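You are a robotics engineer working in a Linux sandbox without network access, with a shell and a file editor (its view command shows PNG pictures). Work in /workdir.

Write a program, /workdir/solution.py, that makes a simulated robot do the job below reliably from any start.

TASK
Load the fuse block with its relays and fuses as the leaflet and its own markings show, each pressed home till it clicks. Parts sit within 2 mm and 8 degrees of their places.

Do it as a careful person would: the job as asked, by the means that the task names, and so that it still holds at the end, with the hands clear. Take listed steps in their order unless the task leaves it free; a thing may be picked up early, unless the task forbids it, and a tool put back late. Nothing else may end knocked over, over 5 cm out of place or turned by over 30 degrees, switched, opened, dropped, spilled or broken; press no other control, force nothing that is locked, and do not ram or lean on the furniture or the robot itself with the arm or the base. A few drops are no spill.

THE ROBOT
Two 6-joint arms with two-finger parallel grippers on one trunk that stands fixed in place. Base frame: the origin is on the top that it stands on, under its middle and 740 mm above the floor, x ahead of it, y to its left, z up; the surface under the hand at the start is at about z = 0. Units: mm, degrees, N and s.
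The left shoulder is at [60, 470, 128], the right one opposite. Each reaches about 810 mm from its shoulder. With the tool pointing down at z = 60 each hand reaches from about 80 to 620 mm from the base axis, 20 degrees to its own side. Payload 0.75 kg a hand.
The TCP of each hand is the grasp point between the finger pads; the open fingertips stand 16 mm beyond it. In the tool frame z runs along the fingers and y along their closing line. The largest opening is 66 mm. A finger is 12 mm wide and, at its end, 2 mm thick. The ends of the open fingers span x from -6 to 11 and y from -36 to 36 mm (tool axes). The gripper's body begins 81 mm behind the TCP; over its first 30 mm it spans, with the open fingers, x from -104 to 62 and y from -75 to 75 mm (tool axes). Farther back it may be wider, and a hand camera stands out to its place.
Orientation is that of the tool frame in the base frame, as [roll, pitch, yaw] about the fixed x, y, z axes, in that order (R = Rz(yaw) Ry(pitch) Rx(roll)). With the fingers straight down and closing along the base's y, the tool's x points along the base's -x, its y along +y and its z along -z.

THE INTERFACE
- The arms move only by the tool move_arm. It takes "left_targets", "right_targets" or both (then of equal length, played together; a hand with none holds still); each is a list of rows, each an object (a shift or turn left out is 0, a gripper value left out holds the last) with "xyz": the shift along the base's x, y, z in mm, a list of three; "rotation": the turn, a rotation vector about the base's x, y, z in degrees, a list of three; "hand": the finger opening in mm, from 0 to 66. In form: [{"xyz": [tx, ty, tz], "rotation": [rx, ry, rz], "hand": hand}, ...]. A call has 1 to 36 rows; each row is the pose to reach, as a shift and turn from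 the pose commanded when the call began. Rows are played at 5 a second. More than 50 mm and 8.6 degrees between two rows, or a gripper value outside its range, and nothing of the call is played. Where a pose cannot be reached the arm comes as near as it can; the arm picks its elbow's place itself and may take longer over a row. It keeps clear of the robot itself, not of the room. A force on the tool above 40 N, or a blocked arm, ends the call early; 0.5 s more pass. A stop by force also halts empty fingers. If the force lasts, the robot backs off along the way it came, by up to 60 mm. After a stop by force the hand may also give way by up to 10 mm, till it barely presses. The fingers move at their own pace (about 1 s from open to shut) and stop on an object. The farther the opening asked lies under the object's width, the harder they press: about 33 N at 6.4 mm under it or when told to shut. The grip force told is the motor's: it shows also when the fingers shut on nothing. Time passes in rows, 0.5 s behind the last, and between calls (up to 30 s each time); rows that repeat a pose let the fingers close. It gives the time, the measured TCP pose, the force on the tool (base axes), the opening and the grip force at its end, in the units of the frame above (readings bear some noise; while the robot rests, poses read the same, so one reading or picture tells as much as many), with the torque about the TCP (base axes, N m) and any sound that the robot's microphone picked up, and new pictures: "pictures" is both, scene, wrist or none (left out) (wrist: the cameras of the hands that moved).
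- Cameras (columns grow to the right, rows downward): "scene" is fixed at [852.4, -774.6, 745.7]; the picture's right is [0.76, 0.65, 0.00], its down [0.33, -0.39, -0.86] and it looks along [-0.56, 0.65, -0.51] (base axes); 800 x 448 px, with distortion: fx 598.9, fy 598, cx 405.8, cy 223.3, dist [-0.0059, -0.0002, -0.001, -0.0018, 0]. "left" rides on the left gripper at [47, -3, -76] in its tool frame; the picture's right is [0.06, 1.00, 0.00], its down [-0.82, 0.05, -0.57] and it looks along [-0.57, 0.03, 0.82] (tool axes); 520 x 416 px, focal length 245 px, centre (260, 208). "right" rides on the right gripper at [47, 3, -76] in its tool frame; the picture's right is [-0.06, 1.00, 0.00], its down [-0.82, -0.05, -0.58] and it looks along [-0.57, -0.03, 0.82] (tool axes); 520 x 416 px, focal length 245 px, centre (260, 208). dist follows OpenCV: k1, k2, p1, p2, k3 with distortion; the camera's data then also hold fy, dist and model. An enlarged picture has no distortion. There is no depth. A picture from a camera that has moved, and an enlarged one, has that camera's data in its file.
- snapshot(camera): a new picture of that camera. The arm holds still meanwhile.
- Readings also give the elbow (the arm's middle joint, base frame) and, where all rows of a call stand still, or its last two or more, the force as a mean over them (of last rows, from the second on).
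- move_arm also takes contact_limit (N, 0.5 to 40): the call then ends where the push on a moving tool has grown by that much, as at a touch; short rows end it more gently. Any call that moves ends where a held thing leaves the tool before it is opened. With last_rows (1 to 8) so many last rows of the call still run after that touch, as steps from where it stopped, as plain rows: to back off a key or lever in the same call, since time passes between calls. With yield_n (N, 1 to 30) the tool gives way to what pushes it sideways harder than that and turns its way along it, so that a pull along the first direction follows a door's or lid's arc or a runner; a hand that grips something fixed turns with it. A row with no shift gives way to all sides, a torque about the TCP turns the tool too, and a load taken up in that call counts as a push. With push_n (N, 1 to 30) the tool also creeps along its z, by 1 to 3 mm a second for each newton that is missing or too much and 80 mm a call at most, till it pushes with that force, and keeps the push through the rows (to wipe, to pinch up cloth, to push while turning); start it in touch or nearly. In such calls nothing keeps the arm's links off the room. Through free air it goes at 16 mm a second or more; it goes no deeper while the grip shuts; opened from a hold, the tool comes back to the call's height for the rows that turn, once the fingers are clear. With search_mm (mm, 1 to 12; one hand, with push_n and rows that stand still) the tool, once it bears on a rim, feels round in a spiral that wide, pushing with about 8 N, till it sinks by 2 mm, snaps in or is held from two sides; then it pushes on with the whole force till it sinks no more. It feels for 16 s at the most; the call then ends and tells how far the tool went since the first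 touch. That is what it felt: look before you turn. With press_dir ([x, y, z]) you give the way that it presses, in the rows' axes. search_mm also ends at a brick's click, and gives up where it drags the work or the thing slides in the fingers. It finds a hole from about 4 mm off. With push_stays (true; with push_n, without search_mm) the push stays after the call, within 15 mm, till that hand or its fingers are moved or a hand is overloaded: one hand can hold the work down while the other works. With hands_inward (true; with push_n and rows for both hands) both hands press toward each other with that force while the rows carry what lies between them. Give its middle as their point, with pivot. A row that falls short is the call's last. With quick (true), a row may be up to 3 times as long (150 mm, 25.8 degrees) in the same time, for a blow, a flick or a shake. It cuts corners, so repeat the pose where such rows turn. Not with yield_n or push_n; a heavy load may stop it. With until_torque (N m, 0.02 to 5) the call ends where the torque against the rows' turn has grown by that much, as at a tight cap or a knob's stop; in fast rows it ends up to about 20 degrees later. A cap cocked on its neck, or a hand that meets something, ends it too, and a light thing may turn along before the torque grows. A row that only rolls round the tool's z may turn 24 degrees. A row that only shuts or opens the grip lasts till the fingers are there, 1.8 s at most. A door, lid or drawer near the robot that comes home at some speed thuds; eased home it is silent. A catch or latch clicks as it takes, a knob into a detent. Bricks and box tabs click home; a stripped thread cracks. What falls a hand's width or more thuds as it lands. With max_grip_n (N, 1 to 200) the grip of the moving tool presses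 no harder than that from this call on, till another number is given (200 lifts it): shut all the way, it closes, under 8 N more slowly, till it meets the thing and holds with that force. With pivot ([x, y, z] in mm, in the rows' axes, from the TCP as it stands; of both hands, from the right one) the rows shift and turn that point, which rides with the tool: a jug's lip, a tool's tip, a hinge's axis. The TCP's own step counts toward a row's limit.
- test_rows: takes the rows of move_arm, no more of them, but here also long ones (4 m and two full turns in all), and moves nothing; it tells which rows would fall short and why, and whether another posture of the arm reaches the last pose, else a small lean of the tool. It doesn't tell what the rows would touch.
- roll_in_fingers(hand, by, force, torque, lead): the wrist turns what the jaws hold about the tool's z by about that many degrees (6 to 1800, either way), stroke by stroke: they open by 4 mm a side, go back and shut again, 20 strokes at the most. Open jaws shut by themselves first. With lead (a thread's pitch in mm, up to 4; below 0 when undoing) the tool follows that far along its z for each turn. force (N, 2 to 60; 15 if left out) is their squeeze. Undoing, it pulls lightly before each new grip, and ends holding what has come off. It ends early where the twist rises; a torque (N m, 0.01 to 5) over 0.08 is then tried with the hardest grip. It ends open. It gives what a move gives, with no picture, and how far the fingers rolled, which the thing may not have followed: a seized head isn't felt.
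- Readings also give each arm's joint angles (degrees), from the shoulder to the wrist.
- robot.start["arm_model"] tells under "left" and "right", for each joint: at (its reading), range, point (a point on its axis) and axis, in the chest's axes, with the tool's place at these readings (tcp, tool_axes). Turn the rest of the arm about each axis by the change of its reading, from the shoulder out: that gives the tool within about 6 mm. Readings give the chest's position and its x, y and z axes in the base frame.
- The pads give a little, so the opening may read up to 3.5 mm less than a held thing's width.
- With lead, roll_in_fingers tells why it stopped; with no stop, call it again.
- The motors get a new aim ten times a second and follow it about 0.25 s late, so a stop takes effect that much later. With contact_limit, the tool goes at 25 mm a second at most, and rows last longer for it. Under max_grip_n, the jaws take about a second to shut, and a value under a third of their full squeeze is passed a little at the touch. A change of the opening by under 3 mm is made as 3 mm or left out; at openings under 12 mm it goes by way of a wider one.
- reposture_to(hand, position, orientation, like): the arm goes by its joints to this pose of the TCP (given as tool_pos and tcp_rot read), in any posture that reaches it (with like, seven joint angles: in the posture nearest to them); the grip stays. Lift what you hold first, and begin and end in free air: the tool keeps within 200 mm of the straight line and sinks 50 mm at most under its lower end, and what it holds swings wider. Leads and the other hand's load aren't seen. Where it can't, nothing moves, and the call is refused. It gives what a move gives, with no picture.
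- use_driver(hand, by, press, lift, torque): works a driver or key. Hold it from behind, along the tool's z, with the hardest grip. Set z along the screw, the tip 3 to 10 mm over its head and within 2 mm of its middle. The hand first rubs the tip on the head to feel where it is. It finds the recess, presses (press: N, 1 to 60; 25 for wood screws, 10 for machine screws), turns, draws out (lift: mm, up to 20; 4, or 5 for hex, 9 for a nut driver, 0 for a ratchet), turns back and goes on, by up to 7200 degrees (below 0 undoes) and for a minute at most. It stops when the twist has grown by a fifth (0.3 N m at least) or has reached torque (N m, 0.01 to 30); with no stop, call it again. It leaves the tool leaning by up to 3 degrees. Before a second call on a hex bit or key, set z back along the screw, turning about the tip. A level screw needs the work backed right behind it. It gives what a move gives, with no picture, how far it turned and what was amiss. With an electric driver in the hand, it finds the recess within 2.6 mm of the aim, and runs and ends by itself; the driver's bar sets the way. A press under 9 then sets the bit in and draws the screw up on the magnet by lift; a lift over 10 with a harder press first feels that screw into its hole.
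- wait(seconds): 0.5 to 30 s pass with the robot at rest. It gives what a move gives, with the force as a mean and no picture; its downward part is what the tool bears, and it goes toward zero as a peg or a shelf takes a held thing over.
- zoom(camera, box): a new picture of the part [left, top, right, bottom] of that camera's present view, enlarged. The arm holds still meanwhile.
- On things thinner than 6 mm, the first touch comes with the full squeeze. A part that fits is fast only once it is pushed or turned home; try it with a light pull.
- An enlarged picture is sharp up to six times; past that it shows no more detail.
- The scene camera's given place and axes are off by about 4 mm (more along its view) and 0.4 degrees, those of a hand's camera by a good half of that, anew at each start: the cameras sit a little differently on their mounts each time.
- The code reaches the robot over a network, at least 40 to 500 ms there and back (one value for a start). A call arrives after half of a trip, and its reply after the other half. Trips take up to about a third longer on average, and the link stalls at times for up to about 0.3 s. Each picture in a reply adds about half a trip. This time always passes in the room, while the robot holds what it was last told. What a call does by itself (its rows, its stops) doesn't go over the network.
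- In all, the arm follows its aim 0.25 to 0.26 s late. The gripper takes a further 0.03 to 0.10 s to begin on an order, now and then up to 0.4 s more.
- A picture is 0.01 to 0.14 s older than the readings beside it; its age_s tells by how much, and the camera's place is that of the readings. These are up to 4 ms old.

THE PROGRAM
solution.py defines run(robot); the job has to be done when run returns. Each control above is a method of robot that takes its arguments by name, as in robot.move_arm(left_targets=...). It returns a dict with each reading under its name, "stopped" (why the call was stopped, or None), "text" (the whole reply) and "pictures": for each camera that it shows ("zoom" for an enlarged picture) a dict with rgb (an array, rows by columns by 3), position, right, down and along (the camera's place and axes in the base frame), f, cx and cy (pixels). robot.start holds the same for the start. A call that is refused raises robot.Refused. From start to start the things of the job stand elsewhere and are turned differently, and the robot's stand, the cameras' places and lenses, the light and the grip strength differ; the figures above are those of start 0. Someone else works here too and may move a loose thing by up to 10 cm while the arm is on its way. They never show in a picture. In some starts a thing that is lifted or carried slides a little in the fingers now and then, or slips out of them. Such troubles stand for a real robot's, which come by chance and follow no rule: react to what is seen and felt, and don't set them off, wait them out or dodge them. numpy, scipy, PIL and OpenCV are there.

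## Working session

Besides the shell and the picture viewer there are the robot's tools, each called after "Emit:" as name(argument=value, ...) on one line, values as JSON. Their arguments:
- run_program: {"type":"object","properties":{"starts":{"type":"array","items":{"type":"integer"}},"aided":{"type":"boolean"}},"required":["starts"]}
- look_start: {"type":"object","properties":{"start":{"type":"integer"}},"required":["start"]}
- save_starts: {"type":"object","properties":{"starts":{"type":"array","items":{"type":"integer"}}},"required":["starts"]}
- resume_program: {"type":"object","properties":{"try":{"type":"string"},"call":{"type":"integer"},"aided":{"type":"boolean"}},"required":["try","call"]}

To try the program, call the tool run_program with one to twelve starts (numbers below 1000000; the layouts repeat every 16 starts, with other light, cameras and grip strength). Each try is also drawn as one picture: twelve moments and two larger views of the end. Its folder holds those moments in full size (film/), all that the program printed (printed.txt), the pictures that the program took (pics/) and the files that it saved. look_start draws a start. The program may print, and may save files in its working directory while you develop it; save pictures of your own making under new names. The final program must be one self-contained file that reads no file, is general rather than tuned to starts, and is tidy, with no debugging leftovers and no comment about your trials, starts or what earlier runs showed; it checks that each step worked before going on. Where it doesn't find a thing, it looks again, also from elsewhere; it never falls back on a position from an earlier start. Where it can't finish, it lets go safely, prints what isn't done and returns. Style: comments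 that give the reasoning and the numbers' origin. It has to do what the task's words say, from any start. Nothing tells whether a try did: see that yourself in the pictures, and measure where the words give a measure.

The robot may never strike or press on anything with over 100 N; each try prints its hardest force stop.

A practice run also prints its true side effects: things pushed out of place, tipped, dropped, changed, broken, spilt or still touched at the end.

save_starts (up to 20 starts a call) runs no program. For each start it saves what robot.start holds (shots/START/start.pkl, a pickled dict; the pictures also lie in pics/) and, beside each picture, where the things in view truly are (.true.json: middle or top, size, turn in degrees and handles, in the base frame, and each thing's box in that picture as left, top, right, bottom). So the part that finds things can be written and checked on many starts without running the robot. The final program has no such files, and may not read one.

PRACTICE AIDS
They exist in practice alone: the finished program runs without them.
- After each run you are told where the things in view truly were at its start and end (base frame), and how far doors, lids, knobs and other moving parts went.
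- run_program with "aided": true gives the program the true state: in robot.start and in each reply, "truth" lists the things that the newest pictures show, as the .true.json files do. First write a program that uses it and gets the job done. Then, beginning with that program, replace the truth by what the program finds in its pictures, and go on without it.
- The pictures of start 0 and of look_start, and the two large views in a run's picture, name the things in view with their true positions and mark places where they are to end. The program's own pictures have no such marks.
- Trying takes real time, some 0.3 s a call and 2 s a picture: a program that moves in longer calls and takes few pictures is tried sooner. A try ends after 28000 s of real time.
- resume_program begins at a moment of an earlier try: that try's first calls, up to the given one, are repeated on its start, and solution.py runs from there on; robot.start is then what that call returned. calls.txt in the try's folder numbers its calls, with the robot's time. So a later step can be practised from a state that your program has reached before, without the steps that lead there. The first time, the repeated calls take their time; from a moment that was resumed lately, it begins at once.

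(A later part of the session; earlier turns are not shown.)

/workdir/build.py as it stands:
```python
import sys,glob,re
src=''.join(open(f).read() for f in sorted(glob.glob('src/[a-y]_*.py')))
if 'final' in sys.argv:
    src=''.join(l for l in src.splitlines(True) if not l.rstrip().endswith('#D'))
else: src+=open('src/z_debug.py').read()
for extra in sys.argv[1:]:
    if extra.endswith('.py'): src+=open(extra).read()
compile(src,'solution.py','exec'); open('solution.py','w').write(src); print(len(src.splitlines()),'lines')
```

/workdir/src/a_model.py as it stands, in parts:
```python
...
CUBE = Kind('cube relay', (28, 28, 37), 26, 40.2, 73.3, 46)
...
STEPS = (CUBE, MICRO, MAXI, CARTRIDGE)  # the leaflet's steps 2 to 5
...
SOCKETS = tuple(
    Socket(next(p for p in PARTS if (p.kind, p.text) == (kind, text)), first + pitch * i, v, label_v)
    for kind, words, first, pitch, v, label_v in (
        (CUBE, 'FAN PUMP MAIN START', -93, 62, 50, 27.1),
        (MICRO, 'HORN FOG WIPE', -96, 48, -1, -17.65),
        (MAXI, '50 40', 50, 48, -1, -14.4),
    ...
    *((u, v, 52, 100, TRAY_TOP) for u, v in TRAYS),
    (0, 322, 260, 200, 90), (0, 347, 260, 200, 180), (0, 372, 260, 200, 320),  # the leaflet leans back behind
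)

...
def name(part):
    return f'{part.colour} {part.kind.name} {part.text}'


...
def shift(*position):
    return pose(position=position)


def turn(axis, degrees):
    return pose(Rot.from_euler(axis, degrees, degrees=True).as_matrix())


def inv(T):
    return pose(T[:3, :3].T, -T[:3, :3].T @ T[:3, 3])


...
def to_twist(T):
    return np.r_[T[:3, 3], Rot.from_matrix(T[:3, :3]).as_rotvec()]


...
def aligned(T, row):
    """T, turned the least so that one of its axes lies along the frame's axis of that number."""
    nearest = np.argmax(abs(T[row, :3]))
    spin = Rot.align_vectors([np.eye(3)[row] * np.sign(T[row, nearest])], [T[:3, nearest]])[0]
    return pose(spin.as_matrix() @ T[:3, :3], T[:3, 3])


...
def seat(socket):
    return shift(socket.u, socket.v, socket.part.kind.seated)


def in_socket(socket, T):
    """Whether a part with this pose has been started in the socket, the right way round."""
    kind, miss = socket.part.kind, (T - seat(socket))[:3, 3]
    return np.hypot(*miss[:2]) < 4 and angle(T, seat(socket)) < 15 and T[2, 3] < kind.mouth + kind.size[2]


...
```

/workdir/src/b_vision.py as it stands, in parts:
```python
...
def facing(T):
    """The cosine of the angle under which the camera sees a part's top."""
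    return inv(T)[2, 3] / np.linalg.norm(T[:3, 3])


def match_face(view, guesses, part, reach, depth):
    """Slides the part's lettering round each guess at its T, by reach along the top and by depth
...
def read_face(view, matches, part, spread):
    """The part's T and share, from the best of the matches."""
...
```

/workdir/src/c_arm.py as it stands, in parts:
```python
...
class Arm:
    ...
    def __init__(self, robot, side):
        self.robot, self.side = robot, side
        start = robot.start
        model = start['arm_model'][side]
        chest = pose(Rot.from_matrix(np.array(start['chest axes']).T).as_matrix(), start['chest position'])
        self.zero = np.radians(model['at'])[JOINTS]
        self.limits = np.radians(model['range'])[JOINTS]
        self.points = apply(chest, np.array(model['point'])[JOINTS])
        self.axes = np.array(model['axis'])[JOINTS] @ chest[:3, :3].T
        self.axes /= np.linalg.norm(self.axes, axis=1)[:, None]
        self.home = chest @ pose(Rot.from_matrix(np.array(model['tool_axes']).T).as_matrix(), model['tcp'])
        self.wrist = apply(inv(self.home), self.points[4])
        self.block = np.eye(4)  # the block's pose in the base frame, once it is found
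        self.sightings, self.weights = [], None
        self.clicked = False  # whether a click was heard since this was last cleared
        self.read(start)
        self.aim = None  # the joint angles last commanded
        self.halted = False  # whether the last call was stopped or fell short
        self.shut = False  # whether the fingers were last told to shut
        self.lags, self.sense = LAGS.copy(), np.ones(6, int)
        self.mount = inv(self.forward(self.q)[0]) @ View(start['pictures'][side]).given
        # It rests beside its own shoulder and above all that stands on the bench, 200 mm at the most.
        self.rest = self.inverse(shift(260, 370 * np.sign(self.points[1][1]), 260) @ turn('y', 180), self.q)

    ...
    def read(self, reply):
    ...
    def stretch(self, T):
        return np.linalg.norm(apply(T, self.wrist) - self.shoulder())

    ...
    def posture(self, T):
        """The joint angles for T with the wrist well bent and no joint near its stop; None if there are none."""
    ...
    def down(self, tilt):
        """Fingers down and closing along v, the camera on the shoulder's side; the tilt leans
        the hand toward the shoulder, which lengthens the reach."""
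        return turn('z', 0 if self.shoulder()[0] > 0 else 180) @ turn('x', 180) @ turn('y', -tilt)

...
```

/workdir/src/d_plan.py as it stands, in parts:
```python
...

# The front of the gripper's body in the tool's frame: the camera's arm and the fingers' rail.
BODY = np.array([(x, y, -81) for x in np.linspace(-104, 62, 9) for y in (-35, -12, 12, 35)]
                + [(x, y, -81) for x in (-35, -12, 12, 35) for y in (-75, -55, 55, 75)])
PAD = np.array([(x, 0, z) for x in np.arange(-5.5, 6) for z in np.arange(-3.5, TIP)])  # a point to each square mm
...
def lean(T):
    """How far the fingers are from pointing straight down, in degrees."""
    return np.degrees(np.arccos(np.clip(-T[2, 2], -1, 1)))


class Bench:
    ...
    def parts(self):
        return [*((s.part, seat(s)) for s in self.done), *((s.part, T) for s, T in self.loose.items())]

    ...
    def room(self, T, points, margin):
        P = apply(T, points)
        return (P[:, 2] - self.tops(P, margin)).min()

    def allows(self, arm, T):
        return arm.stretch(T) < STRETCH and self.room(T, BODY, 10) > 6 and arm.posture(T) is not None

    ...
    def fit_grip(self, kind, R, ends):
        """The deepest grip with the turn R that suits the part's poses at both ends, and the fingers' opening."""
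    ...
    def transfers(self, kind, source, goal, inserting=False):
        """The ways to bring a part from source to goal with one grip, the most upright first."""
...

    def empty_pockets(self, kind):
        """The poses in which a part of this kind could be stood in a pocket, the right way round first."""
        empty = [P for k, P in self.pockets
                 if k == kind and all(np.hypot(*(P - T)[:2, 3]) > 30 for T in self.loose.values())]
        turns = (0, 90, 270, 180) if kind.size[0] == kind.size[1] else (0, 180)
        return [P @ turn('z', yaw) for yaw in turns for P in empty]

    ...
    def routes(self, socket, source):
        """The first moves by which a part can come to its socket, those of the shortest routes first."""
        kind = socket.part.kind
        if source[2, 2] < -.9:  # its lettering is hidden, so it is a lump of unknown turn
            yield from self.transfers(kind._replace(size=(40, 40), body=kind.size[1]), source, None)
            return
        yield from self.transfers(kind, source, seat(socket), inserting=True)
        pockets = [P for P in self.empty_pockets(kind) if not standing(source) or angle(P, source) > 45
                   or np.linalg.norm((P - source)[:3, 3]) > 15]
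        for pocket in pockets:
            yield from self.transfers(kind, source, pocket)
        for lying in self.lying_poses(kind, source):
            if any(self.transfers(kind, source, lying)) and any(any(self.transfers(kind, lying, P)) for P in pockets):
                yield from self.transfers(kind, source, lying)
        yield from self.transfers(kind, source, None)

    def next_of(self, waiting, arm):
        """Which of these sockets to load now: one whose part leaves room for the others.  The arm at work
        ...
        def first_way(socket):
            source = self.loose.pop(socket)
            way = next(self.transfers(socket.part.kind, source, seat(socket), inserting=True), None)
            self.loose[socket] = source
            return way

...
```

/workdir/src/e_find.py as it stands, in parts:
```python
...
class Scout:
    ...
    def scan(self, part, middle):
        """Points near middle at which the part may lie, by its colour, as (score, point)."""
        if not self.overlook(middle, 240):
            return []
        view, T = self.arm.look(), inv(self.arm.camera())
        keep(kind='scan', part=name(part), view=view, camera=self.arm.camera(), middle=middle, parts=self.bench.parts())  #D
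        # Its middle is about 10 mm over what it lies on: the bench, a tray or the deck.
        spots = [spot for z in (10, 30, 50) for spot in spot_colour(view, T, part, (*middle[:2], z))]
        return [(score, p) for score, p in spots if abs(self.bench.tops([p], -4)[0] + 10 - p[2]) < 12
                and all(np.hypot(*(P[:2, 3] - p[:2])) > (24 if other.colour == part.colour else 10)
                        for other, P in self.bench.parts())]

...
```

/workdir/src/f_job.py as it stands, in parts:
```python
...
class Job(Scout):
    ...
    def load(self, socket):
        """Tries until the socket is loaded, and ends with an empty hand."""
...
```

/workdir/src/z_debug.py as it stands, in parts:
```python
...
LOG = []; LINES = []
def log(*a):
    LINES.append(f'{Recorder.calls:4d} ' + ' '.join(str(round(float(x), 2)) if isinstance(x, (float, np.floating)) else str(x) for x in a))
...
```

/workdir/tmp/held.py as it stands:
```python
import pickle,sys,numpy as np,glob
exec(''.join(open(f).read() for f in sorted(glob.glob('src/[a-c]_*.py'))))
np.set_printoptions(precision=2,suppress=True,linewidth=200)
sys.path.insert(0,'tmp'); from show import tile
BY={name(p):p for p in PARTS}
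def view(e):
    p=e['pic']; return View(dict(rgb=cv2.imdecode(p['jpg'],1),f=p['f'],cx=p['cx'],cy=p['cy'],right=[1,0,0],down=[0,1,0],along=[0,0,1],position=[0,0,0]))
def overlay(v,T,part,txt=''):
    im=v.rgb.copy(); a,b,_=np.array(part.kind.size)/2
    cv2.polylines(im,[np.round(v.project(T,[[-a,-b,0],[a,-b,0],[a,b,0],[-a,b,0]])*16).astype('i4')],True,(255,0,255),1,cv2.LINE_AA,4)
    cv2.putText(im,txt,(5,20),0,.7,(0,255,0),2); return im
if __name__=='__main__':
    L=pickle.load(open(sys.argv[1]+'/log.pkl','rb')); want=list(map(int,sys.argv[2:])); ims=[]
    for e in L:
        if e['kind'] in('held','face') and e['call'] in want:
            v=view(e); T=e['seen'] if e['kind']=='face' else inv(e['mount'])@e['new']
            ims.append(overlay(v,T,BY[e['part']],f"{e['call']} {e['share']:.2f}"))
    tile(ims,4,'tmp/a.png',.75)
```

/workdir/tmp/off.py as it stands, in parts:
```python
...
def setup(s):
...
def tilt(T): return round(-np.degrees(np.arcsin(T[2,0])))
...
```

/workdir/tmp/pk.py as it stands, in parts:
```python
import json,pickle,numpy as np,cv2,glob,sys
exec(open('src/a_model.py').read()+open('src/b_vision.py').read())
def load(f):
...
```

View /workdir/tmp/a.png

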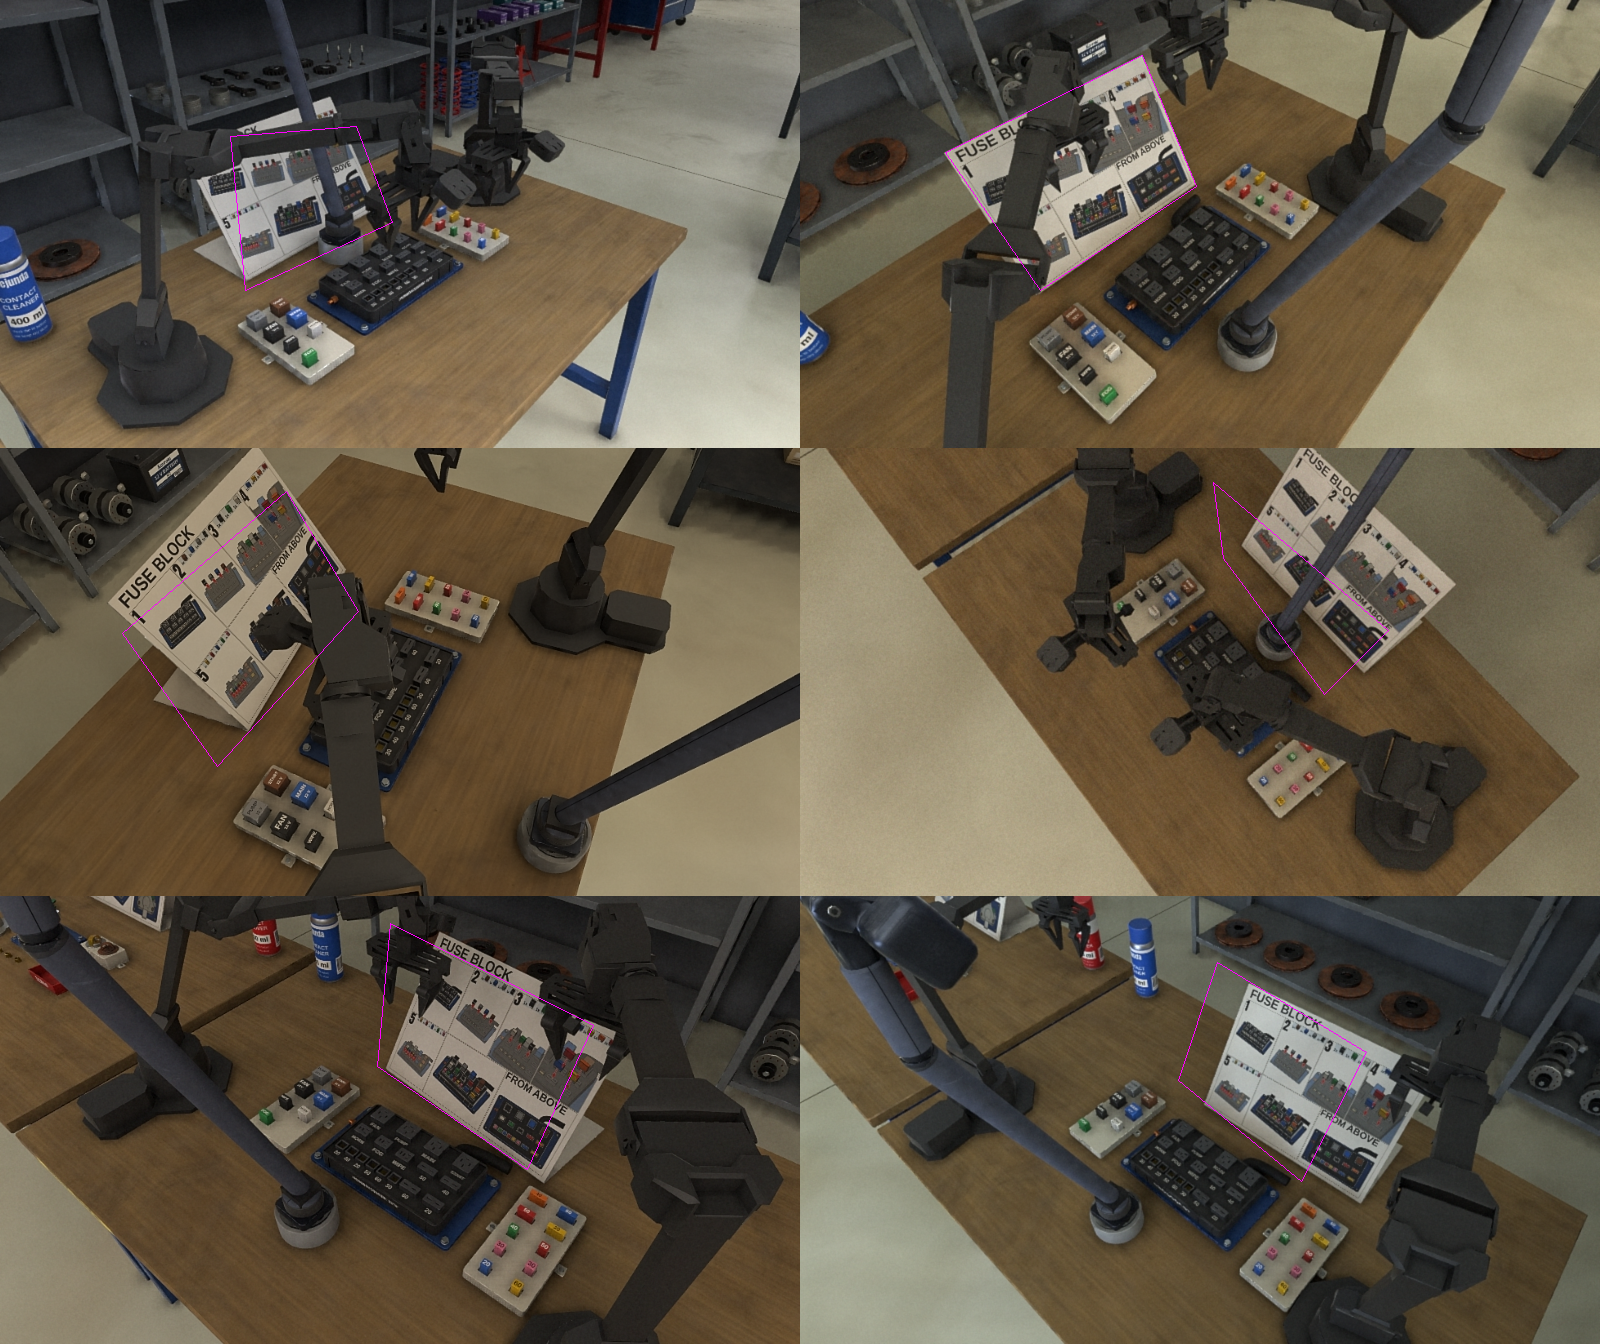

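```bash
cd /workdir && cat > tmp/sub.py <<'EOF'
def sub(f,a,b):
    f='src/'+f; s=open(f).read(); assert s.count(a)==1,(f,a,s.count(a)); open(f,'w').write(s.replace(a,b))
EOF
python - <<'EOF'
exec(open('tmp/sub.py').read())
sub('a_model.py','''    (0, 322, 260, 200, 90), (0, 347, 260, 200, 180), (0, 372, 260, 200, 320),  # the leaflet leans back behind
''','''    *((0, 322 + back, 260, 200, 20 + 2 * back) for back in range(0, 140, 10)),  # the leaflet leans back behind
''')
sub('c_arm.py','above all that stands on the bench, 200 mm at the most.','above what stands there, a 200 mm can at the most.')
EOF
python tmp/off.py
```

```text
0 START:r0 MAIN:r0 PUMP:r0 FAN:r0 WIPE:r0 FOG:r0 HORN:r0 50:l0 60:l0 40:l0 20:l0 30:l12 40:l6 20:l0 50:l0 60:l0 30:l0 3.0
1 START:r6 MAIN:r0 PUMP:r0 FAN:r0 WIPE:r0 FOG:r0 HORN:r0 50:l0 60:l0 40:l0 20:l0 30:l4 40:l0 20:l0 50:l0 60:l0 30:l0 2.9
2 START:l20 MAIN:l4 PUMP:l0 FAN:l0 WIPE:l0 FOG:l0 HORN:l0 50:r0 60:r0 40:r0 20:r0 30:r0 40:r0 20:r0 50:r0 60:r0 30:r0 3.0
3 START:r0 MAIN:r0 PUMP:r0 FAN:r0 WIPE:r0 FOG:r0 HORN:r0 50:l0 60:l0 40:l0 20:l0 30:l14 40:l8 20:l2 50:l0 60:l0 30:l0 3.1
4 START:l22 MAIN:l6 PUMP:l0 FAN:l0 WIPE:l0 FOG:l0 HORN:l0 50:r0 60:r0 40:r0 20:r0 30:r0 40:r0 20:r0 50:r0 60:r0 30:r0 3.0
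5 PUMP:l40 FAN:l22 MAIN:r14 START:r20 WIPE:r22 FOG:l24o20 HORN:l10 50:r0 60:r0 40:r0 20:r0 30:r0 40:r0 20:r0 50:r0 60:r0 30:r0 3.7
6 PUMP:l38 FAN:l22 MAIN:r18 START:r26 WIPE:r26 FOG:l22 HORN:l10 50:r0 60:r0 40:r0 20:r0 30:r0 40:r0 20:r0 50:r0 60:r0 30:r0 3.7
7 PUMP:l26 FAN:l10 MAIN:r24o20 START:r32 WIPE:l26 FOG:l14 HORN:l0 50:r0 60:r0 40:r0 20:r0 30:r0 40:r0 20:r0 50:r0 60:r0 30:r0 3.4
8 START:l14 MAIN:l0 PUMP:l0 FAN:l0 WIPE:l0 FOG:l0 HORN:l0 50:r0 60:r0 40:r0 20:r0 30:r0 40:r0 20:r0 50:r0 60:r0 30:r0 2.9
9 START:r0 MAIN:r0 PUMP:r0 FAN:r0 WIPE:r0 FOG:r0 HORN:r0 50:l0 60:l0 40:l0 20:l0 30:l6 40:l0 20:l0 50:l0 60:l0 30:l0 2.9
10 START:l24o20 MAIN:l8 PUMP:l0 FAN:l0 WIPE:l0 FOG:l0 HORN:l0 50:r0 60:r0 40:r0 20:r0 30:r0 40:r0 20:r0 50:r0 60:r-2 30:r0 3.1
11 START:l16o20 MAIN:l0 PUMP:l0 FAN:l0 WIPE:l0 FOG:l0 HORN:l0 50:r0 60:r0 40:r0 20:r0 30:r0 40:r0 20:r0 50:r0 60:r0 30:r0 2.8
12 START:l20 MAIN:l4 PUMP:l0 FAN:l0 WIPE:l0 FOG:l0 HORN:l0 50:r0 60:r0 40:r0 20:r0 30:r0 40:r0 20:r0 50:r0 60:r0 30:r0 2.9
13 PUMP:l24o20 FAN:l8 MAIN:r20 START:r30 WIPE:l24o20 FOG:l12 HORN:l0 50:r0 60:r0 40:r0 20:r0 30:r0 40:r0 20:r0 50:r0 60:r0 30:r0 3.3
14 START:l28 MAIN:l10 PUMP:l0 FAN:l0 WIPE:l0 FOG:l0 HORN:l0 50:r0 60:r0 40:r0 20:r0 30:r0 40:r0 20:r0 50:r0 60:r-2 30:r-2 3.1
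15 START:r6 MAIN:r0 PUMP:r0 FAN:r0 WIPE:r0 FOG:r0 HORN:r0 50:l0 60:l0 40:l0 20:l0 30:l0 40:l0 20:l0 50:l0 60:l0 30:l0 2.9
```

```bash
cd /workdir && for s in 21 22 23 29; do grep '==' runs/016_start$s/log.txt | awk '{printf "%s:%s%s ", $(NF-2),substr($(NF-1),1,1),$NF}'; echo; python - <<EOF
import pickle,numpy as np
L=pickle.load(open('runs/016_start$s/log.pkl','rb'))
b=[e for e in L if e['kind']=='block'][0]['block']; print(b[:3,3].round(),np.degrees(np.arctan2(b[1,0],b[0,0])).round())
EOF
done
```

```text
PUMP:l44 FAN:l26 MAIN:r22 START:r30 WIPE:r30 FOG:l26 HORN:l14 50:r0 60:r0 40:r0 20:r0 30:r0 40:r0 20:r0 50:r0 60:r0 30:r0 
[ 324. -160.    0.] -97.0
PUMP:l46 FAN:l28 MAIN:r24 START:r32 WIPE:r32 FOG:l28 HORN:l16 50:r0 60:r0 40:r0 20:r0 30:r0 40:r0 20:r0 50:r0 60:r0 30:r0 
[ 338. -161.    0.] -95.0
PUMP:l26 FAN:l10 MAIN:l44 START:r46 WIPE:l26 FOG:l14 HORN:l0 50:r0 60:r0 40:r0 20:r0 30:r0 40:r0 20:r0 50:r0 60:r0 30:r0 
[ 339. -108.    0.] -92.0
PUMP:l28 FAN:l12 MAIN:r32 START:r42 WIPE:l28 FOG:l16 HORN:l2 50:r0 60:r0 40:r0 20:r0 30:r0 40:r0 20:r0 50:r0 60:r0 30:r0 
[ 339. -121.    0.] -88.0
```

```bash
cd /workdir && cat > tmp/off2.py <<'EOF'
exec(open('tmp/off.py').read().split("if __name__")[0])
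def sim(job,tag):
    b=job.bench; t0=time.time(); arm=job.arms[0]; out=[]
    for kind in STEPS:
        waiting=[x for x in SOCKETS if x.part.kind==kind]
        while waiting:
            so=b.next_of(waiting,arm); waiting.remove(so); src=b.loose.pop(so)
            tr=next(b.transfers(kind,src,seat(so),True),None)
            if tr: arm=tr.arm
            out.append(f'{so.part.text}:'+(f'{tr.arm.side[0]}{tilt(tr.grip)}'+('' if abs(tr.opening-kind.size[1]-20)<.1 else f'o{tr.opening-kind.size[1]:.0f}') if tr else 'NONE')); b.done.add(so)
    print(tag,' '.join(out),round(time.time()-t0,1),flush=True)
for x,y,yaw in [(324,-160,-97),(338,-161,-95),(339,-108,-92),(339,-121,-88),(350,-110,-85),(350,-140,-90),(350,-170,-98),(355,-100,-97),(350,-165,-84),(170,-90,-84),(170,-90,-97),(140,40,95),(140,-40,84),(230,-80,-82),(340,150,-90)]:
    job=setup(5)
    for a in job.arms: a.block=shift(x,y,0)@turn('z',yaw)
    sim(job,(x,y,yaw))
EOF
python tmp/off2.py
```

```text
(324, -160, -97) PUMP:l40 FAN:l24 MAIN:r12 START:r20 WIPE:r22 FOG:l24 HORN:l12 50:r0 60:r0 40:r0 20:r0 30:r0 40:r0 20:r0 50:r0 60:r0 30:r0 3.9
(338, -161, -95) PUMP:l42 FAN:l26 MAIN:r14 START:r22 FOG:r16 WIPE:r22 HORN:l14 50:r0 60:r0 40:r0 20:r0 30:r0 40:r0 20:r0 50:r0 60:r0 30:r0 3.8
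(339, -108, -92) PUMP:l24 FAN:l8 MAIN:r26 START:NONE WIPE:l24 FOG:l12 HORN:l0 50:r0 60:r0 40:r0 20:r0 30:r0 40:r0 20:r0 50:r0 60:r0 30:r0 3.7
(339, -121, -88) PUMP:l26 FAN:l10 MAIN:r22 START:r32 WIPE:l26 FOG:l14 HORN:l0 50:r0 60:r0 40:r0 20:r0 30:r0 40:r0 20:r0 50:r0 60:r0 30:r0 3.7
(350, -110, -85) PUMP:l24 FAN:l6 MAIN:r26 START:NONE WIPE:l24 FOG:l12 HORN:l0 50:r0 60:r0 40:r0 20:r0 30:r0 40:r0 20:r0 50:r0 60:r0 30:r0 3.8
(350, -140, -90) PUMP:l34 FAN:l18 MAIN:r20 START:r28 WIPE:r26 FOG:l20 HORN:l8 50:r0 60:r0 40:r0 20:r0 30:r0 40:r0 20:r0 50:r0 60:r0 30:r0 4.0
(350, -170, -98) FAN:l34 MAIN:r14 START:r22 PUMP:NONE HORN:r8 FOG:r18 WIPE:r22 50:r0 60:r0 40:r0 20:r0 30:r0 40:r0 20:r0 50:r0 60:r0 30:r0 3.9
(355, -100, -97) PUMP:l30 FAN:l14 MAIN:r32 START:NONE WIPE:l26 FOG:l14 HORN:l0 50:r0 60:r0 40:r0 20:r0 30:r0 40:r0 20:r0 50:r0 60:r0 30:r0 3.9
(350, -165, -84) PUMP:l36 FAN:l20 MAIN:r10 START:r20 HORN:r0 FOG:r8 WIPE:r16 50:r0 60:r0 40:r0 20:r0 30:r0 40:r0 20:r0 50:r0 60:r0 30:r0 3.6
(170, -90, -84) MAIN:l12 PUMP:l0 FAN:l0 START:r16 WIPE:l2 FOG:l0 HORN:l0 50:r0 60:r0 40:r0 20:r0 30:r0 40:r0 20:r0 50:r0 60:r-16 30:r0 3.7
(170, -90, -97) MAIN:l16 PUMP:l0 FAN:l0 START:r16 WIPE:l2 FOG:l0 HORN:l0 50:r0 60:r0 40:r0 20:r0 30:r0 40:r0 20:r0 50:r-6 60:r-12 30:r-12 3.9
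(140, 40, 95) START:r10 MAIN:r0 PUMP:r0 FAN:r0 WIPE:r0 FOG:r0 HORN:r0 50:l0 60:l0 40:l0 20:l0 30:l0 40:l0 20:l0 50:l0 60:l0 30:l0 3.3
(140, -40, 84) START:r0 MAIN:r0 PUMP:r0 FAN:r0 WIPE:r0 FOG:r0 HORN:r0 50:l0 60:l0 40:l0 20:l0 30:l18 40:l12 20:l6 50:l0 60:l0 30:l0 3.7
(230, -80, -82) START:l32 MAIN:l14 PUMP:l0 FAN:l0 WIPE:l4 FOG:l0 HORN:l0 50:r0 60:r0 40:r0 20:r0 30:r0 40:r0 20:r0 50:r0 60:r0 30:r0 3.4
(340, 150, -90) START:l0 MAIN:l0 PUMP:l0 FAN:l0 WIPE:l0 FOG:l0 HORN:l0 50:r22 60:r14 40:r8 20:r2 30:r24 60:l16 50:l26 20:l2 40:l10 30:l6 4.4
```

```bash
cd /workdir && cat > tmp/off3.py <<'EOF'
exec(open('tmp/off.py').read().split("if __name__")[0])
job=setup(7); b=job.bench
for a in job.arms: a.block=shift(339,-108,0)@turn('z',-92)
so=SOCKETS[3]; src=b.loose.pop(so); arm=job.arms[1]; print(np.linalg.norm(arm.wrist))
for t in range(30,56,2):
    R=arm.down(t); f=b.fit_grip(CUBE,R,[src,seat(so)])
    if not f: print(t,'nofit'); continue
    print(t,[(round(arm.stretch(shift(0,0,z)@T@f[0])),round(b.room(shift(0,0,z)@T@f[0],BODY,10)),arm.posture(shift(0,0,z)@T@f[0]) is not None) for T in (src,seat(so)) for z in (25,0)])
EOF
python tmp/off3.py; grep -n -A28 '== brown' runs/016_start23/log.txt | cut -c1-200
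```

```text
199.71041535182894
30 [(605, 38, False), (601, 13, False), (389, 111, True), (380, 86, True)]
32 [(599, 35, False), (595, 10, False), (385, 108, True), (376, 83, True)]
34 [(594, 32, False), (590, 7, True), (381, 105, True), (372, 80, True)]
36 [(588, 29, True), (585, 4, True), (377, 103, True), (369, 78, True)]
38 [(583, 27, True), (579, 2, True), (373, 100, True), (365, 75, True)]
40 [(578, 24, True), (574, -1, True), (369, 97, True), (361, 72, True)]
42 [(573, 21, True), (570, -4, True), (365, 94, True), (358, 69, True)]
44 [(568, 18, True), (565, -7, True), (362, 76, True), (355, 51, True)]
46 [(563, 15, True), (561, -10, True), (358, 72, True), (352, 47, True)]
48 [(559, 11, True), (556, -14, True), (355, 68, True), (349, 43, True)]
50 [(555, 8, True), (552, -17, True), (352, 64, True), (346, 39, True)]
52 [(551, 5, True), (549, -20, True), (349, 61, True), (343, 36, True)]
54 [(547, 2, True), (545, -23, True), (346, 57, True), (341, 32, True)]
124: 137 == brown cube relay START right 46
125- 138   move miss [ 0.2   4.41 -7.01] [ 0.27 -1.06  0.77  0.19  0.03  0.27] [1 1 0 1 0 1]
126- 140   part 0.94 [-221.6    71.94   41.44] [-0.06  0.68 -1.12]
127- 140   grip miss [-0.94 -1.92 29.29]
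128- 142   part 0.95 [-221.51   72.05   40.96] [ 0.1   0.68 -1.1 ]
129- 142   grip miss [-0.65 -0.24 25.76]
130- 144   part 0.86 [-221.62   71.92   40.63] [-0.25  0.6  -0.97]
131- 144   grip miss [ 0.36 -1.13 -1.28]
132- 146   move miss [  1.37  -0.64 -10.23] [ 0.   -0.96  0.33  0.6  -0.44 -0.13] [1 0 0 0 1 1]
133- 147   move miss [ 1.   -0.95 -9.8 ] [-0.03 -0.34 -1.02 -0.28  0.68  0.72] [1 0 0 0 1 1]
134- 148   move miss [ 0.05 -0.53 -6.91] [-0.12 -0.4  -0.35  0.22  0.36 -0.1 ] [1 0 0 0 1 1]
135- 151   deck 3 [ 0.41 -2.27 -1.8 ] [-0.13 -0.24  0.44]
136- 152   held 0.78 [-0.3   1.5   0.18] [-0.71 -0.54  0.27] 
137- 152   hover [ 0.11 -3.08 36.06] [-1.45 -1.03  0.49]
138- 154   deck 5 [-1.4  -0.34 -0.85] [-0.   -0.11  0.11]
139- 155   held 0.77 [-0.42  0.04 -0.07] [0.08 0.05 0.  ] 
140- 155   hover [ 0.52  0.82 15.16] [ 0.22 -0.42 -0.32]
141- 157   deck 5 [-0.49 -0.17  0.06] [-0.01 -0.01 -0.01]
142- 158   held 0.79 [ 0.07 -0.01  0.  ] [-0.01 -0.   -0.01] 
143- 158   hover [1.59 1.79 1.43] [ 0.17 -0.4  -0.19]
144- 160   deck 5 [ 0.27  0.06 -0.23] [0.02 0.02 0.1 ]
145- 161   held 0.78 [ 0.02 -0.    0.  ] [-0.01  0.   -0.01] 
146- 161   hover [-0.42 -0.91  2.49] [-0.22  0.33 -0.17]
147- 162   ! stopped in row 1 (right hand): it sank and bears again, or is held from two sides [reset] ['the right tool went since the first touch: [-0.5, -0.5, -5.9]'] [ 0.15 -1.6   4.  ] 26.9
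148- 164   deck 5 [-0.01 -0.14  0.06] [-0.01 -0.   -0.01]
149- 165   held 0.72 [-0.41  0.06  0.07] [-0.12 -0.87 -0.01] 
150- 165 TROUBLE its top no longer shows between the fingers
151- 171   test every row is in reach
152- 171 == black micro relay WIPE left 26
```

```bash
cd /workdir && python - <<'EOF'
exec(open('tmp/sub.py').read())
sub('d_plan.py','''# The front of the gripper's body in the tool's frame: the camera's arm and the fingers' rail.
BODY = np.array([(x, y, -81) for x in np.linspace(-104, 62, 9) for y in (-35, -12, 12, 35)]
''','''# The gripper's body in the tool's frame: the camera's arm and the fingers' rail.
BODY = np.array([(x, y, z) for x in np.linspace(-104, 62, 9) for y in (-35, -12, 12, 35) for z in (-81, -111)]
''')
sub('d_plan.py','self.room(T, BODY, 10) > 6','self.room(T, BODY, 8) > 3')
sub('d_plan.py','''        for pocket in pockets:
''','''        for pocket in sorted(pockets, key=lambda P: not any(self.transfers(kind, P, seat(socket), inserting=True))):
''')
s=open('tmp/off2.py').read()
s=s.replace("tr=next(b.transfers(kind,src,seat(so),True),None)","tr=next(b.routes(so,src),None)\n            if tr and tr.goal is not None and not in_socket(so,tr.goal): out.append(f'[via {tr.arm.side[0]}{tilt(src@tr.grip)} {tr.goal[:2,3]}]'); tr=next(b.transfers(kind,tr.goal,seat(so),True),None)")
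open('tmp/off2.py','w').write(s)
EOF
python tmp/off2.py
```

```text
(324, -160, -97) PUMP:l40 FAN:l24 MAIN:r12 START:r20 WIPE:r22 FOG:l24 HORN:l12 50:r0 60:r0 40:r0 20:r0 30:r0 40:r0 20:r0 50:r0 60:r0 30:r0 4.2
(338, -161, -95) PUMP:l42 FAN:l26 MAIN:r14 START:r22 FOG:r16 WIPE:r22 HORN:l14 50:r0 60:r0 40:r0 20:r0 30:r0 40:r0 20:r0 50:r0 60:r0 30:r0 4.3
(339, -108, -92) PUMP:l24 FAN:l8 MAIN:r26 START:r36 WIPE:l24 FOG:l12 HORN:l0 50:r0 60:r0 40:r0 20:r0 30:r0 40:r0 20:r0 50:r0 60:r0 30:r0 4.0
(339, -121, -88) PUMP:l26 FAN:l10 MAIN:r22 START:r32 WIPE:l26 FOG:l14 HORN:l0 50:r0 60:r0 40:r0 20:r0 30:r0 40:r0 20:r0 50:r0 60:r0 30:r0 4.0
(350, -110, -85) PUMP:l24 FAN:l6 MAIN:r26 [via l0 [-277.   20.]] START:r42 WIPE:l24 FOG:l12 HORN:l0 50:r0 60:r0 40:r0 20:r0 30:r0 40:r0 20:r0 50:r0 60:r0 30:r0 4.7
(350, -140, -90) PUMP:l34 FAN:l18 MAIN:r20 START:r28 WIPE:r26 FOG:l20 HORN:l8 50:r0 60:r0 40:r0 20:r0 30:r0 40:r0 20:r0 50:r0 60:r0 30:r0 4.1
(350, -170, -98) FAN:l34 MAIN:r14 START:r22 [via l0 [-277.   20.]] PUMP:r30 HORN:r8 FOG:r18 WIPE:r22 50:r0 60:r0 40:r0 20:r0 30:r0 40:r0 20:r0 50:r0 60:r0 30:r0 4.8
(355, -100, -97) PUMP:l30 FAN:l14 MAIN:r32 [via l0 [-277.   20.]] START:r50 WIPE:l26 FOG:l14 HORN:l0 50:r0 60:r0 40:r0 20:r0 30:r0 40:r0 20:r0 50:r0 60:r0 30:r0 4.5
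(350, -165, -84) PUMP:l36 FAN:l20 MAIN:r10 START:r20 HORN:r0 FOG:r8 WIPE:r16 50:r0 60:r0 40:r0 20:r0 30:r0 40:r0 20:r0 50:r0 60:r0 30:r0 3.7
(170, -90, -84) MAIN:l12 PUMP:l0 FAN:l0 START:r16 WIPE:l2 FOG:l0 HORN:l0 50:r0 60:r0 40:r0 20:r0 30:r0 40:r0 20:r0 50:r0 60:r-16 30:r0 3.7
(170, -90, -97) MAIN:l16 PUMP:l0 FAN:l0 START:r16 WIPE:l2 FOG:l0 HORN:l0 50:r0 60:r0 40:r0 20:r0 30:r0 40:r0 20:r0 50:r-6 60:r-12 30:r-12 3.9
(140, 40, 95) START:r10 MAIN:r0 PUMP:r0 FAN:r0 WIPE:r0 FOG:r0 HORN:r0 50:l0 60:l0 40:l0 20:l0 30:l0 40:l0 20:l0 50:l0 60:l0 30:l0 3.4
(140, -40, 84) START:r0 MAIN:r0 PUMP:r0 FAN:r0 WIPE:r0 FOG:r0 HORN:r0 50:l0 60:l0 40:l0 20:l0 30:l18 40:l12 20:l6 50:l0 60:l0 30:l0 3.8
(230, -80, -82) START:l32 MAIN:l14 PUMP:l0 FAN:l0 WIPE:l4 FOG:l0 HORN:l0 50:r0 60:r0 40:r0 20:r0 30:r0 40:r0 20:r0 50:r0 60:r0 30:r0 3.4
(340, 150, -90) START:l0 MAIN:l0 PUMP:l0 FAN:l0 WIPE:l0 FOG:l0 HORN:l0 50:r22 60:r14 40:r8 20:r2 30:r24 60:l16 50:l26 20:l2 40:l10 30:l6 4.4
```

```bash
cd /workdir && python - <<'EOF'
exec(open('tmp/sub.py').read())
sub('d_plan.py','''        yield from self.transfers(kind, source, seat(socket), inserting=True)
''','''        yield from self.direct(socket, source)
''')
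sub('d_plan.py','''key=lambda P: not any(self.transfers(kind, P, seat(socket), inserting=True))):''','''key=lambda P: next((lean(way.grip) for way in self.direct(socket, P)), 90)):''')
sub('d_plan.py','''next(self.transfers(socket.part.kind, source, seat(socket), inserting=True), None)''','''next(self.direct(socket, source), None)''')
sub('d_plan.py','''    def empty_pockets(self, kind):''','''    def direct(self, socket, source):
        return self.transfers(socket.part.kind, source, seat(socket), inserting=True)

    def empty_pockets(self, kind):''')
EOF
cat > tmp/ev3.py <<'EOF'
exec(open('tmp/held.py').read().split("if __name__")[0])
import time
for run in sys.argv[1:]:
    L=pickle.load(open(run+'/log.pkl','rb')); out=[]; t0=time.time()
    for e in L:
        if e['kind']=='held':
            part=BY[e['part']]; v=view(e); hold=e['hold']; square=aligned(hold,1); closing=abs(square[1,:3])>.5
            spread=np.r_[np.where(closing,3,6),np.where(closing,8,.4)]
            for swings,reach in (((0,),5),(range(-48,49,6),12)):
                g=[inv(e['mount'])@shift(0,0,8)@turn('y',s)@shift(0,0,-8)@square for s in swings]
                seen,share=read_face(v,match_face(v,[T for T in g if facing(T)>.05],part,reach,reach/2),part,spread)
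                if share>.85: break
            d=to_twist(inv(e['new'])@e['mount']@seen)
            out.append(share)
            if share<.85 or e['share']<.85 or abs(d[:3]).max()>.5: print(run,e['call'],e['part'],round(e['share'],2),'->',round(share,2),reach,round(facing(seen),2),d[:3],np.degrees(d[3:]))
    print(run,len(out),np.mean(out).round(3),round(time.time()-t0))
EOF
python tmp/ev3.py runs/016_start2[1239] runs/016_start16
```

```text
runs/016_start21 45 grey cube relay PUMP 0.32 -> 0.32 12 0.2 [-0.94 -0.15  0.62] [ 0.1  -2.39 -0.01]
runs/016_start21 67 0.916 3
runs/016_start22 45 grey cube relay PUMP 0 -> 0.52 12 0.09 [ 7.48  0.08 -1.84] [-0.07 52.72  0.18]
runs/016_start22 59 0.921 2
runs/016_start23 101 blue cube relay MAIN 0.79 -> 0.79 12 0.21 [-0.1  -0.01  0.02] [-0.    0.01  0.  ]
runs/016_start23 104 blue cube relay MAIN 0.78 -> 0.79 12 0.21 [-0.11 -0.01  0.03] [-0.    0.02  0.  ]
runs/016_start23 107 blue cube relay MAIN 0.8 -> 0.8 12 0.21 [-0.36 -0.02  0.08] [-0.    0.05 -0.  ]
runs/016_start23 110 blue cube relay MAIN 0.8 -> 0.8 12 0.21 [-0.09 -0.01  0.02] [-0.    0.01  0.  ]
runs/016_start23 113 blue cube relay MAIN 0.81 -> 0.81 12 0.21 [-0.24 -0.02  0.05] [-0.    0.03 -0.  ]
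runs/016_start23 116 blue cube relay MAIN 0.79 -> 0.79 12 0.21 [-0.09 -0.01  0.02] [ 0.    0.01 -0.  ]
runs/016_start23 119 blue cube relay MAIN 0.81 -> 0.81 12 0.21 [ 0.12  0.01 -0.03] [ 0.   -0.02  0.  ]
runs/016_start23 122 blue cube relay MAIN 0.8 -> 0.8 12 0.21 [-0.02 -0.    0.  ] [-0.  0. -0.]
runs/016_start23 127 blue cube relay MAIN 0.8 -> 0.8 12 0.21 [-0.25 -0.02  0.06] [-0.    0.03  0.  ]
runs/016_start23 152 brown cube relay START 0.78 -> 0.78 12 0.17 [-0.25  0.02 -0.04] [0.   0.03 0.03]
runs/016_start23 155 brown cube relay START 0.77 -> 0.77 12 0.17 [ 0. -0.  0.] [-0. -0. -0.]
runs/016_start23 158 brown cube relay START 0.79 -> 0.79 12 0.17 [ 0.25 -0.02  0.04] [ 0.   -0.03 -0.02]
runs/016_start23 161 brown cube relay START 0.78 -> 0.78 12 0.17 [0. 0. 0.] [-0. -0.  0.]
runs/016_start23 165 brown cube relay START 0.72 -> 0.72 12 0.15 [-0.16  0.01 -0.02] [-0.    0.02  0.01]
runs/016_start23 77 0.911 7
runs/016_start29 21 0.934 1
runs/016_start16 61 0.931 2
```

```bash
cd /workdir && python build.py && cat tmp/tr.py
```

```text
1454 lines
import sys,re
# prints the log sections that hold a trouble, a force stop or a pattern
pat=re.compile(sys.argv[1]); tail=int(sys.argv[2])
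for run in sys.argv[3:]:
    secs=re.split(r'\n(?= *\d+ == )',open(run+'/log.txt').read())
    for s in secs[1:]:
        if pat.search(s):
            L=s.strip('\n').split('\n'); L=[l.replace('stopped in row ','r').replace('it sank and bears again, or is held from two sides','sank').replace('tool went since the first touch','').replace('the force on the tool passed its limit at','FORCE').replace(' (the readings are from after the stop)','').replace(' hand)',')') for l in L]
            L=[re.sub(r' +',' ',l) for l in L]
            print('#####',run[5:],L[0]); print('\n'.join(l[:150] for l in L[1:][-tail:]))
```

Emit:
run_program(starts=[21,0])

```text
start 21: the program crashed; ended at 1059 s after 747 calls; force stops 2, the hardest at 59 N; side effects: none; picture: runs/017_start21/film.png
truly, at the start (base frame, mm): black cube relay middle [378.0, 118.0, 22.0], turned -97.0 degrees; grey cube relay middle [428.0, 112.0, 22.0], turned -97.0 degrees; blue cube relay middle [372.0, 64.0, 22.0], turned -97.0 degrees; brown cube relay middle [422.0, 59.0, 22.0], turned -97.0 degrees; white micro relay middle [323.0, 70.0, 22.0], turned -97.0 degrees; green micro relay middle [279.0, 130.0, 22.0], turned -97.0 degrees; black micro relay middle [329.0, 124.0, 22.0], turned -97.0 degrees; red maxi fuse middle [336.0, -380.0, 20.0], turned -97.0 degrees; orange maxi fuse middle [375.0, -385.0, 20.0], turned -97.0 degrees; yellow maxi fuse middle [329.0, -434.0, 20.0], turned -97.0 degrees; blue maxi fuse middle [369.0, -439.0, 20.0], turned -97.0 degrees; pink cartridge fuse middle [256.0, -371.0, 24.0], turned -97.0 degrees; green cartridge fuse middle [296.0, -376.0, 24.0], turned -97.0 degrees; blue cartridge fuse middle [217.0, -367.0, 24.0], turned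 -97.0 degrees; red cartridge fuse middle [290.0, -429.0, 24.0], turned -97.0 degrees; yellow cartridge fuse middle [210.0, -420.0, 24.0], turned -97.0 degrees
truly, at the end (base frame, mm): black cube relay middle [386.0, -69.0, 55.0], turned -97.0 degrees; grey cube relay middle [379.0, -130.0, 57.0], turned -97.0 degrees; blue cube relay middle [372.0, -191.0, 55.0], turned -97.0 degrees; brown cube relay middle [170.0, -122.0, 14.0], turned 83.0 degrees; white micro relay middle [335.0, -59.0, 55.0], turned -96.0 degrees; green micro relay middle [330.0, -107.0, 55.0], turned -96.0 degrees; black micro relay middle [325.0, -155.0, 55.0], turned -97.0 degrees; red maxi fuse middle [319.0, -204.0, 53.0], turned -97.0 degrees; orange maxi fuse middle [313.0, -252.0, 53.0], turned -97.0 degrees; yellow maxi fuse middle [266.0, -246.0, 53.0], turned -97.0 degrees; blue maxi fuse middle [271.0, -198.0, 53.0], turned -97.0 degrees; pink cartridge fuse middle [289.0, -46.0, 48.0], turned -97.0 degrees; green cartridge fuse middle [286.0, -70.0, 48.0], turned -97.0 degrees; blue cartridge fuse middle [283.0, -94.0, 48.0], turned -97.0 degrees; red cartridge fuse middle [281.0, -117.0, 48.0], turned -97.0 degrees; yellow cartridge fuse middle [278.0, -141.0, 48.0], turned -97.0 degrees
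brown cube relay START: the right hand is caught
brown cube relay START: the pocket was not seen to be empty
brown cube relay START: the right hand is caught
brown cube relay START: it slid so far that the hand has no room
brown cube relay START: the pocket was not seen to be empty
brown cube relay START: the pocket was not seen to be empty
brown cube relay START: the pocket was not seen to be empty
brown cube relay START: the fingers did not close on it
Traceback (most recent call last):
  File "solution.py", line 1425, in run
    robot.save()  #D
    ~~~~~~~~~~^^
  File "solution.py", line 1454, in save
    pickle.dump(LOG, open('log.pkl', 'wb')); open('log.txt', 'w').write('\n'.join(LINES) + '\n')
    ~~~~~~~~~~~^^^^^^^^^^^^^^^^^^^^^^^^^^^^
_pickle.PicklingError: Can't pickle <class '<run_path>.Part'>: import of module '<run_path>' failed

start 0: the program ran to its end; ended at 927 s after 578 calls; force stops 0; side effects: none; picture: runs/017_start0/film.png
truly, at the start (base frame, mm): black cube relay middle [127.0, -294.0, 22.0], turned 89.0 degrees; grey cube relay middle [77.0, -292.0, 22.0], turned 89.0 degrees; blue cube relay middle [128.0, -240.0, 22.0], turned 89.0 degrees; brown cube relay middle [78.0, -238.0, 22.0], turned 89.0 degrees; white micro relay middle [178.0, -241.0, 22.0], turned 89.0 degrees; green micro relay middle [227.0, -296.0, 22.0], turned 89.0 degrees; black micro relay middle [177.0, -295.0, 22.0], turned 89.0 degrees; red maxi fuse middle [124.0, 207.0, 20.0], turned 89.0 degrees; orange maxi fuse middle [84.0, 208.0, 20.0], turned 89.0 degrees; yellow maxi fuse middle [125.0, 261.0, 20.0], turned 89.0 degrees; blue maxi fuse middle [85.0, 262.0, 20.0], turned 89.0 degrees; pink cartridge fuse middle [204.0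, 205.0, 24.0], turned 89.0 degrees; green cartridge fuse middle [164.0, 206.0, 24.0], turned 89.0 degrees; blue cartridge fuse middle [244.0, 204.0, 24.0], turned 89.0 degrees; red cartridge fuse middle [165.0, 260.0, 24.0], turned 89.0 degrees; yellow cartridge fuse middle [245.0, 258.0, 24.0], turned 89.0 degrees
truly, at the end (base frame, mm): black cube relay middle [102.0, -109.0, 55.0], turned 89.0 degrees; grey cube relay middle [104.0, -48.0, 56.0], turned 89.0 degrees; blue cube relay middle [105.0, 16.0, 55.0], turned 88.0 degrees; brown cube relay middle [107.0, 77.0, 55.0], turned 89.0 degrees; white micro relay middle [153.0, -113.0, 55.0], turned 89.0 degrees; green micro relay middle [154.0, -65.0, 55.0], turned 88.0 degrees; black micro relay middle [156.0, -17.0, 55.0], turned 88.0 degrees; red maxi fuse middle [157.0, 33.0, 53.0], turned 89.0 degrees; orange maxi fuse middle [158.0, 81.0, 53.0], turned 89.0 degrees; yellow maxi fuse middle [206.0, 79.0, 53.0], turned 89.0 degrees; blue maxi fuse middle [205.0, 31.0, 53.0], turned 89.0 degrees; pink cartridge fuse middle [201.0, -122.0, 48.0], turned 89.0 degrees; green cartridge fuse middle [202.0, -98.0, 48.0], turned 89.0 degrees; blue cartridge fuse middle [202.0, -75.0, 48.0], turned 89.0 degrees; red cartridge fuse middle [203.0, -50.0, 48.0], turned 89.0 degrees; yellow cartridge fuse middle [203.0, -26.0, 48.0], turned 88.0 degrees
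```

```bash
cd /workdir && python - <<'EOF'
exec(open('tmp/sub.py').read())
sub('e_find.py','parts=self.bench.parts())','parts=[(name(p), P) for p, P in self.bench.parts()])')
sub('z_debug.py',"""pickle.dump(LOG, open('log.pkl', 'wb')); open('log.txt', 'w').write('\\n'.join(LINES) + '\\n')""","""open('log.txt', 'w').write('\\n'.join(LINES) + '\\n'); pickle.dump(LOG, open('log.pkl', 'wb'))""")
EOF
python build.py; ls runs/017_start21 runs/017_start21/pics | head -30; cat tmp/calls.py; sed -n 1,3p runs/017_start21/calls.txt | cut -c1-300; grep -n 'scene' runs/017_start21/calls.txt | cut -c1-200
```

```text
1454 lines
runs/017_start21:
calls.txt
film
film.png
log.pkl
pics
printed.txt
solution.py

runs/017_start21/pics:
000_left.json
000_left.png
000_right.json
000_right.png
000_scene.json
000_scene.png
008_zoom.json
008_zoom.png
009_zoom.json
009_zoom.png
016_right.json
016_right.png
018_right.json
018_right.png
027_left.json
027_left.png
030_left.json
030_left.png
039_zoom.json
039_zoom.png
import pickle,sys,numpy as np
np.set_printoptions(precision=1,suppress=True,linewidth=200)
L=pickle.load(open(sys.argv[1]+'/log.pkl','rb')); a,b=int(sys.argv[2]),int(sys.argv[3])
for e in L:
    if 'r' in e and 'call' in e and a<=e['call']<=b and e['kind'] not in('snapshot','zoom'):
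        k=e['args']; side='left' if 'left_targets' in k else 'right'; rows=k.get(side+'_targets',[]); r=e['r']
        print(e['call'],e['kind'],side,'n',len(rows),'last',np.array(rows[-1]['xyz']) if rows else '', 'hand',rows[0].get('hand') if rows else '',{x:y for x,y in k.items() if 'targets' not in x},'t',r['t'],'pos',np.array(r[side+'_tool_pos']),'F',np.array(r[side+'_ft_force']),'gap',r[side+'_finger_gap'],(r['stopped'] or '')[:60], [l for l in r['text'].split('\n') if l.startswith('heard')])
1 0.8 s reposture_to
2 2.1 s move_arm
3 5.5 s move_arm
```

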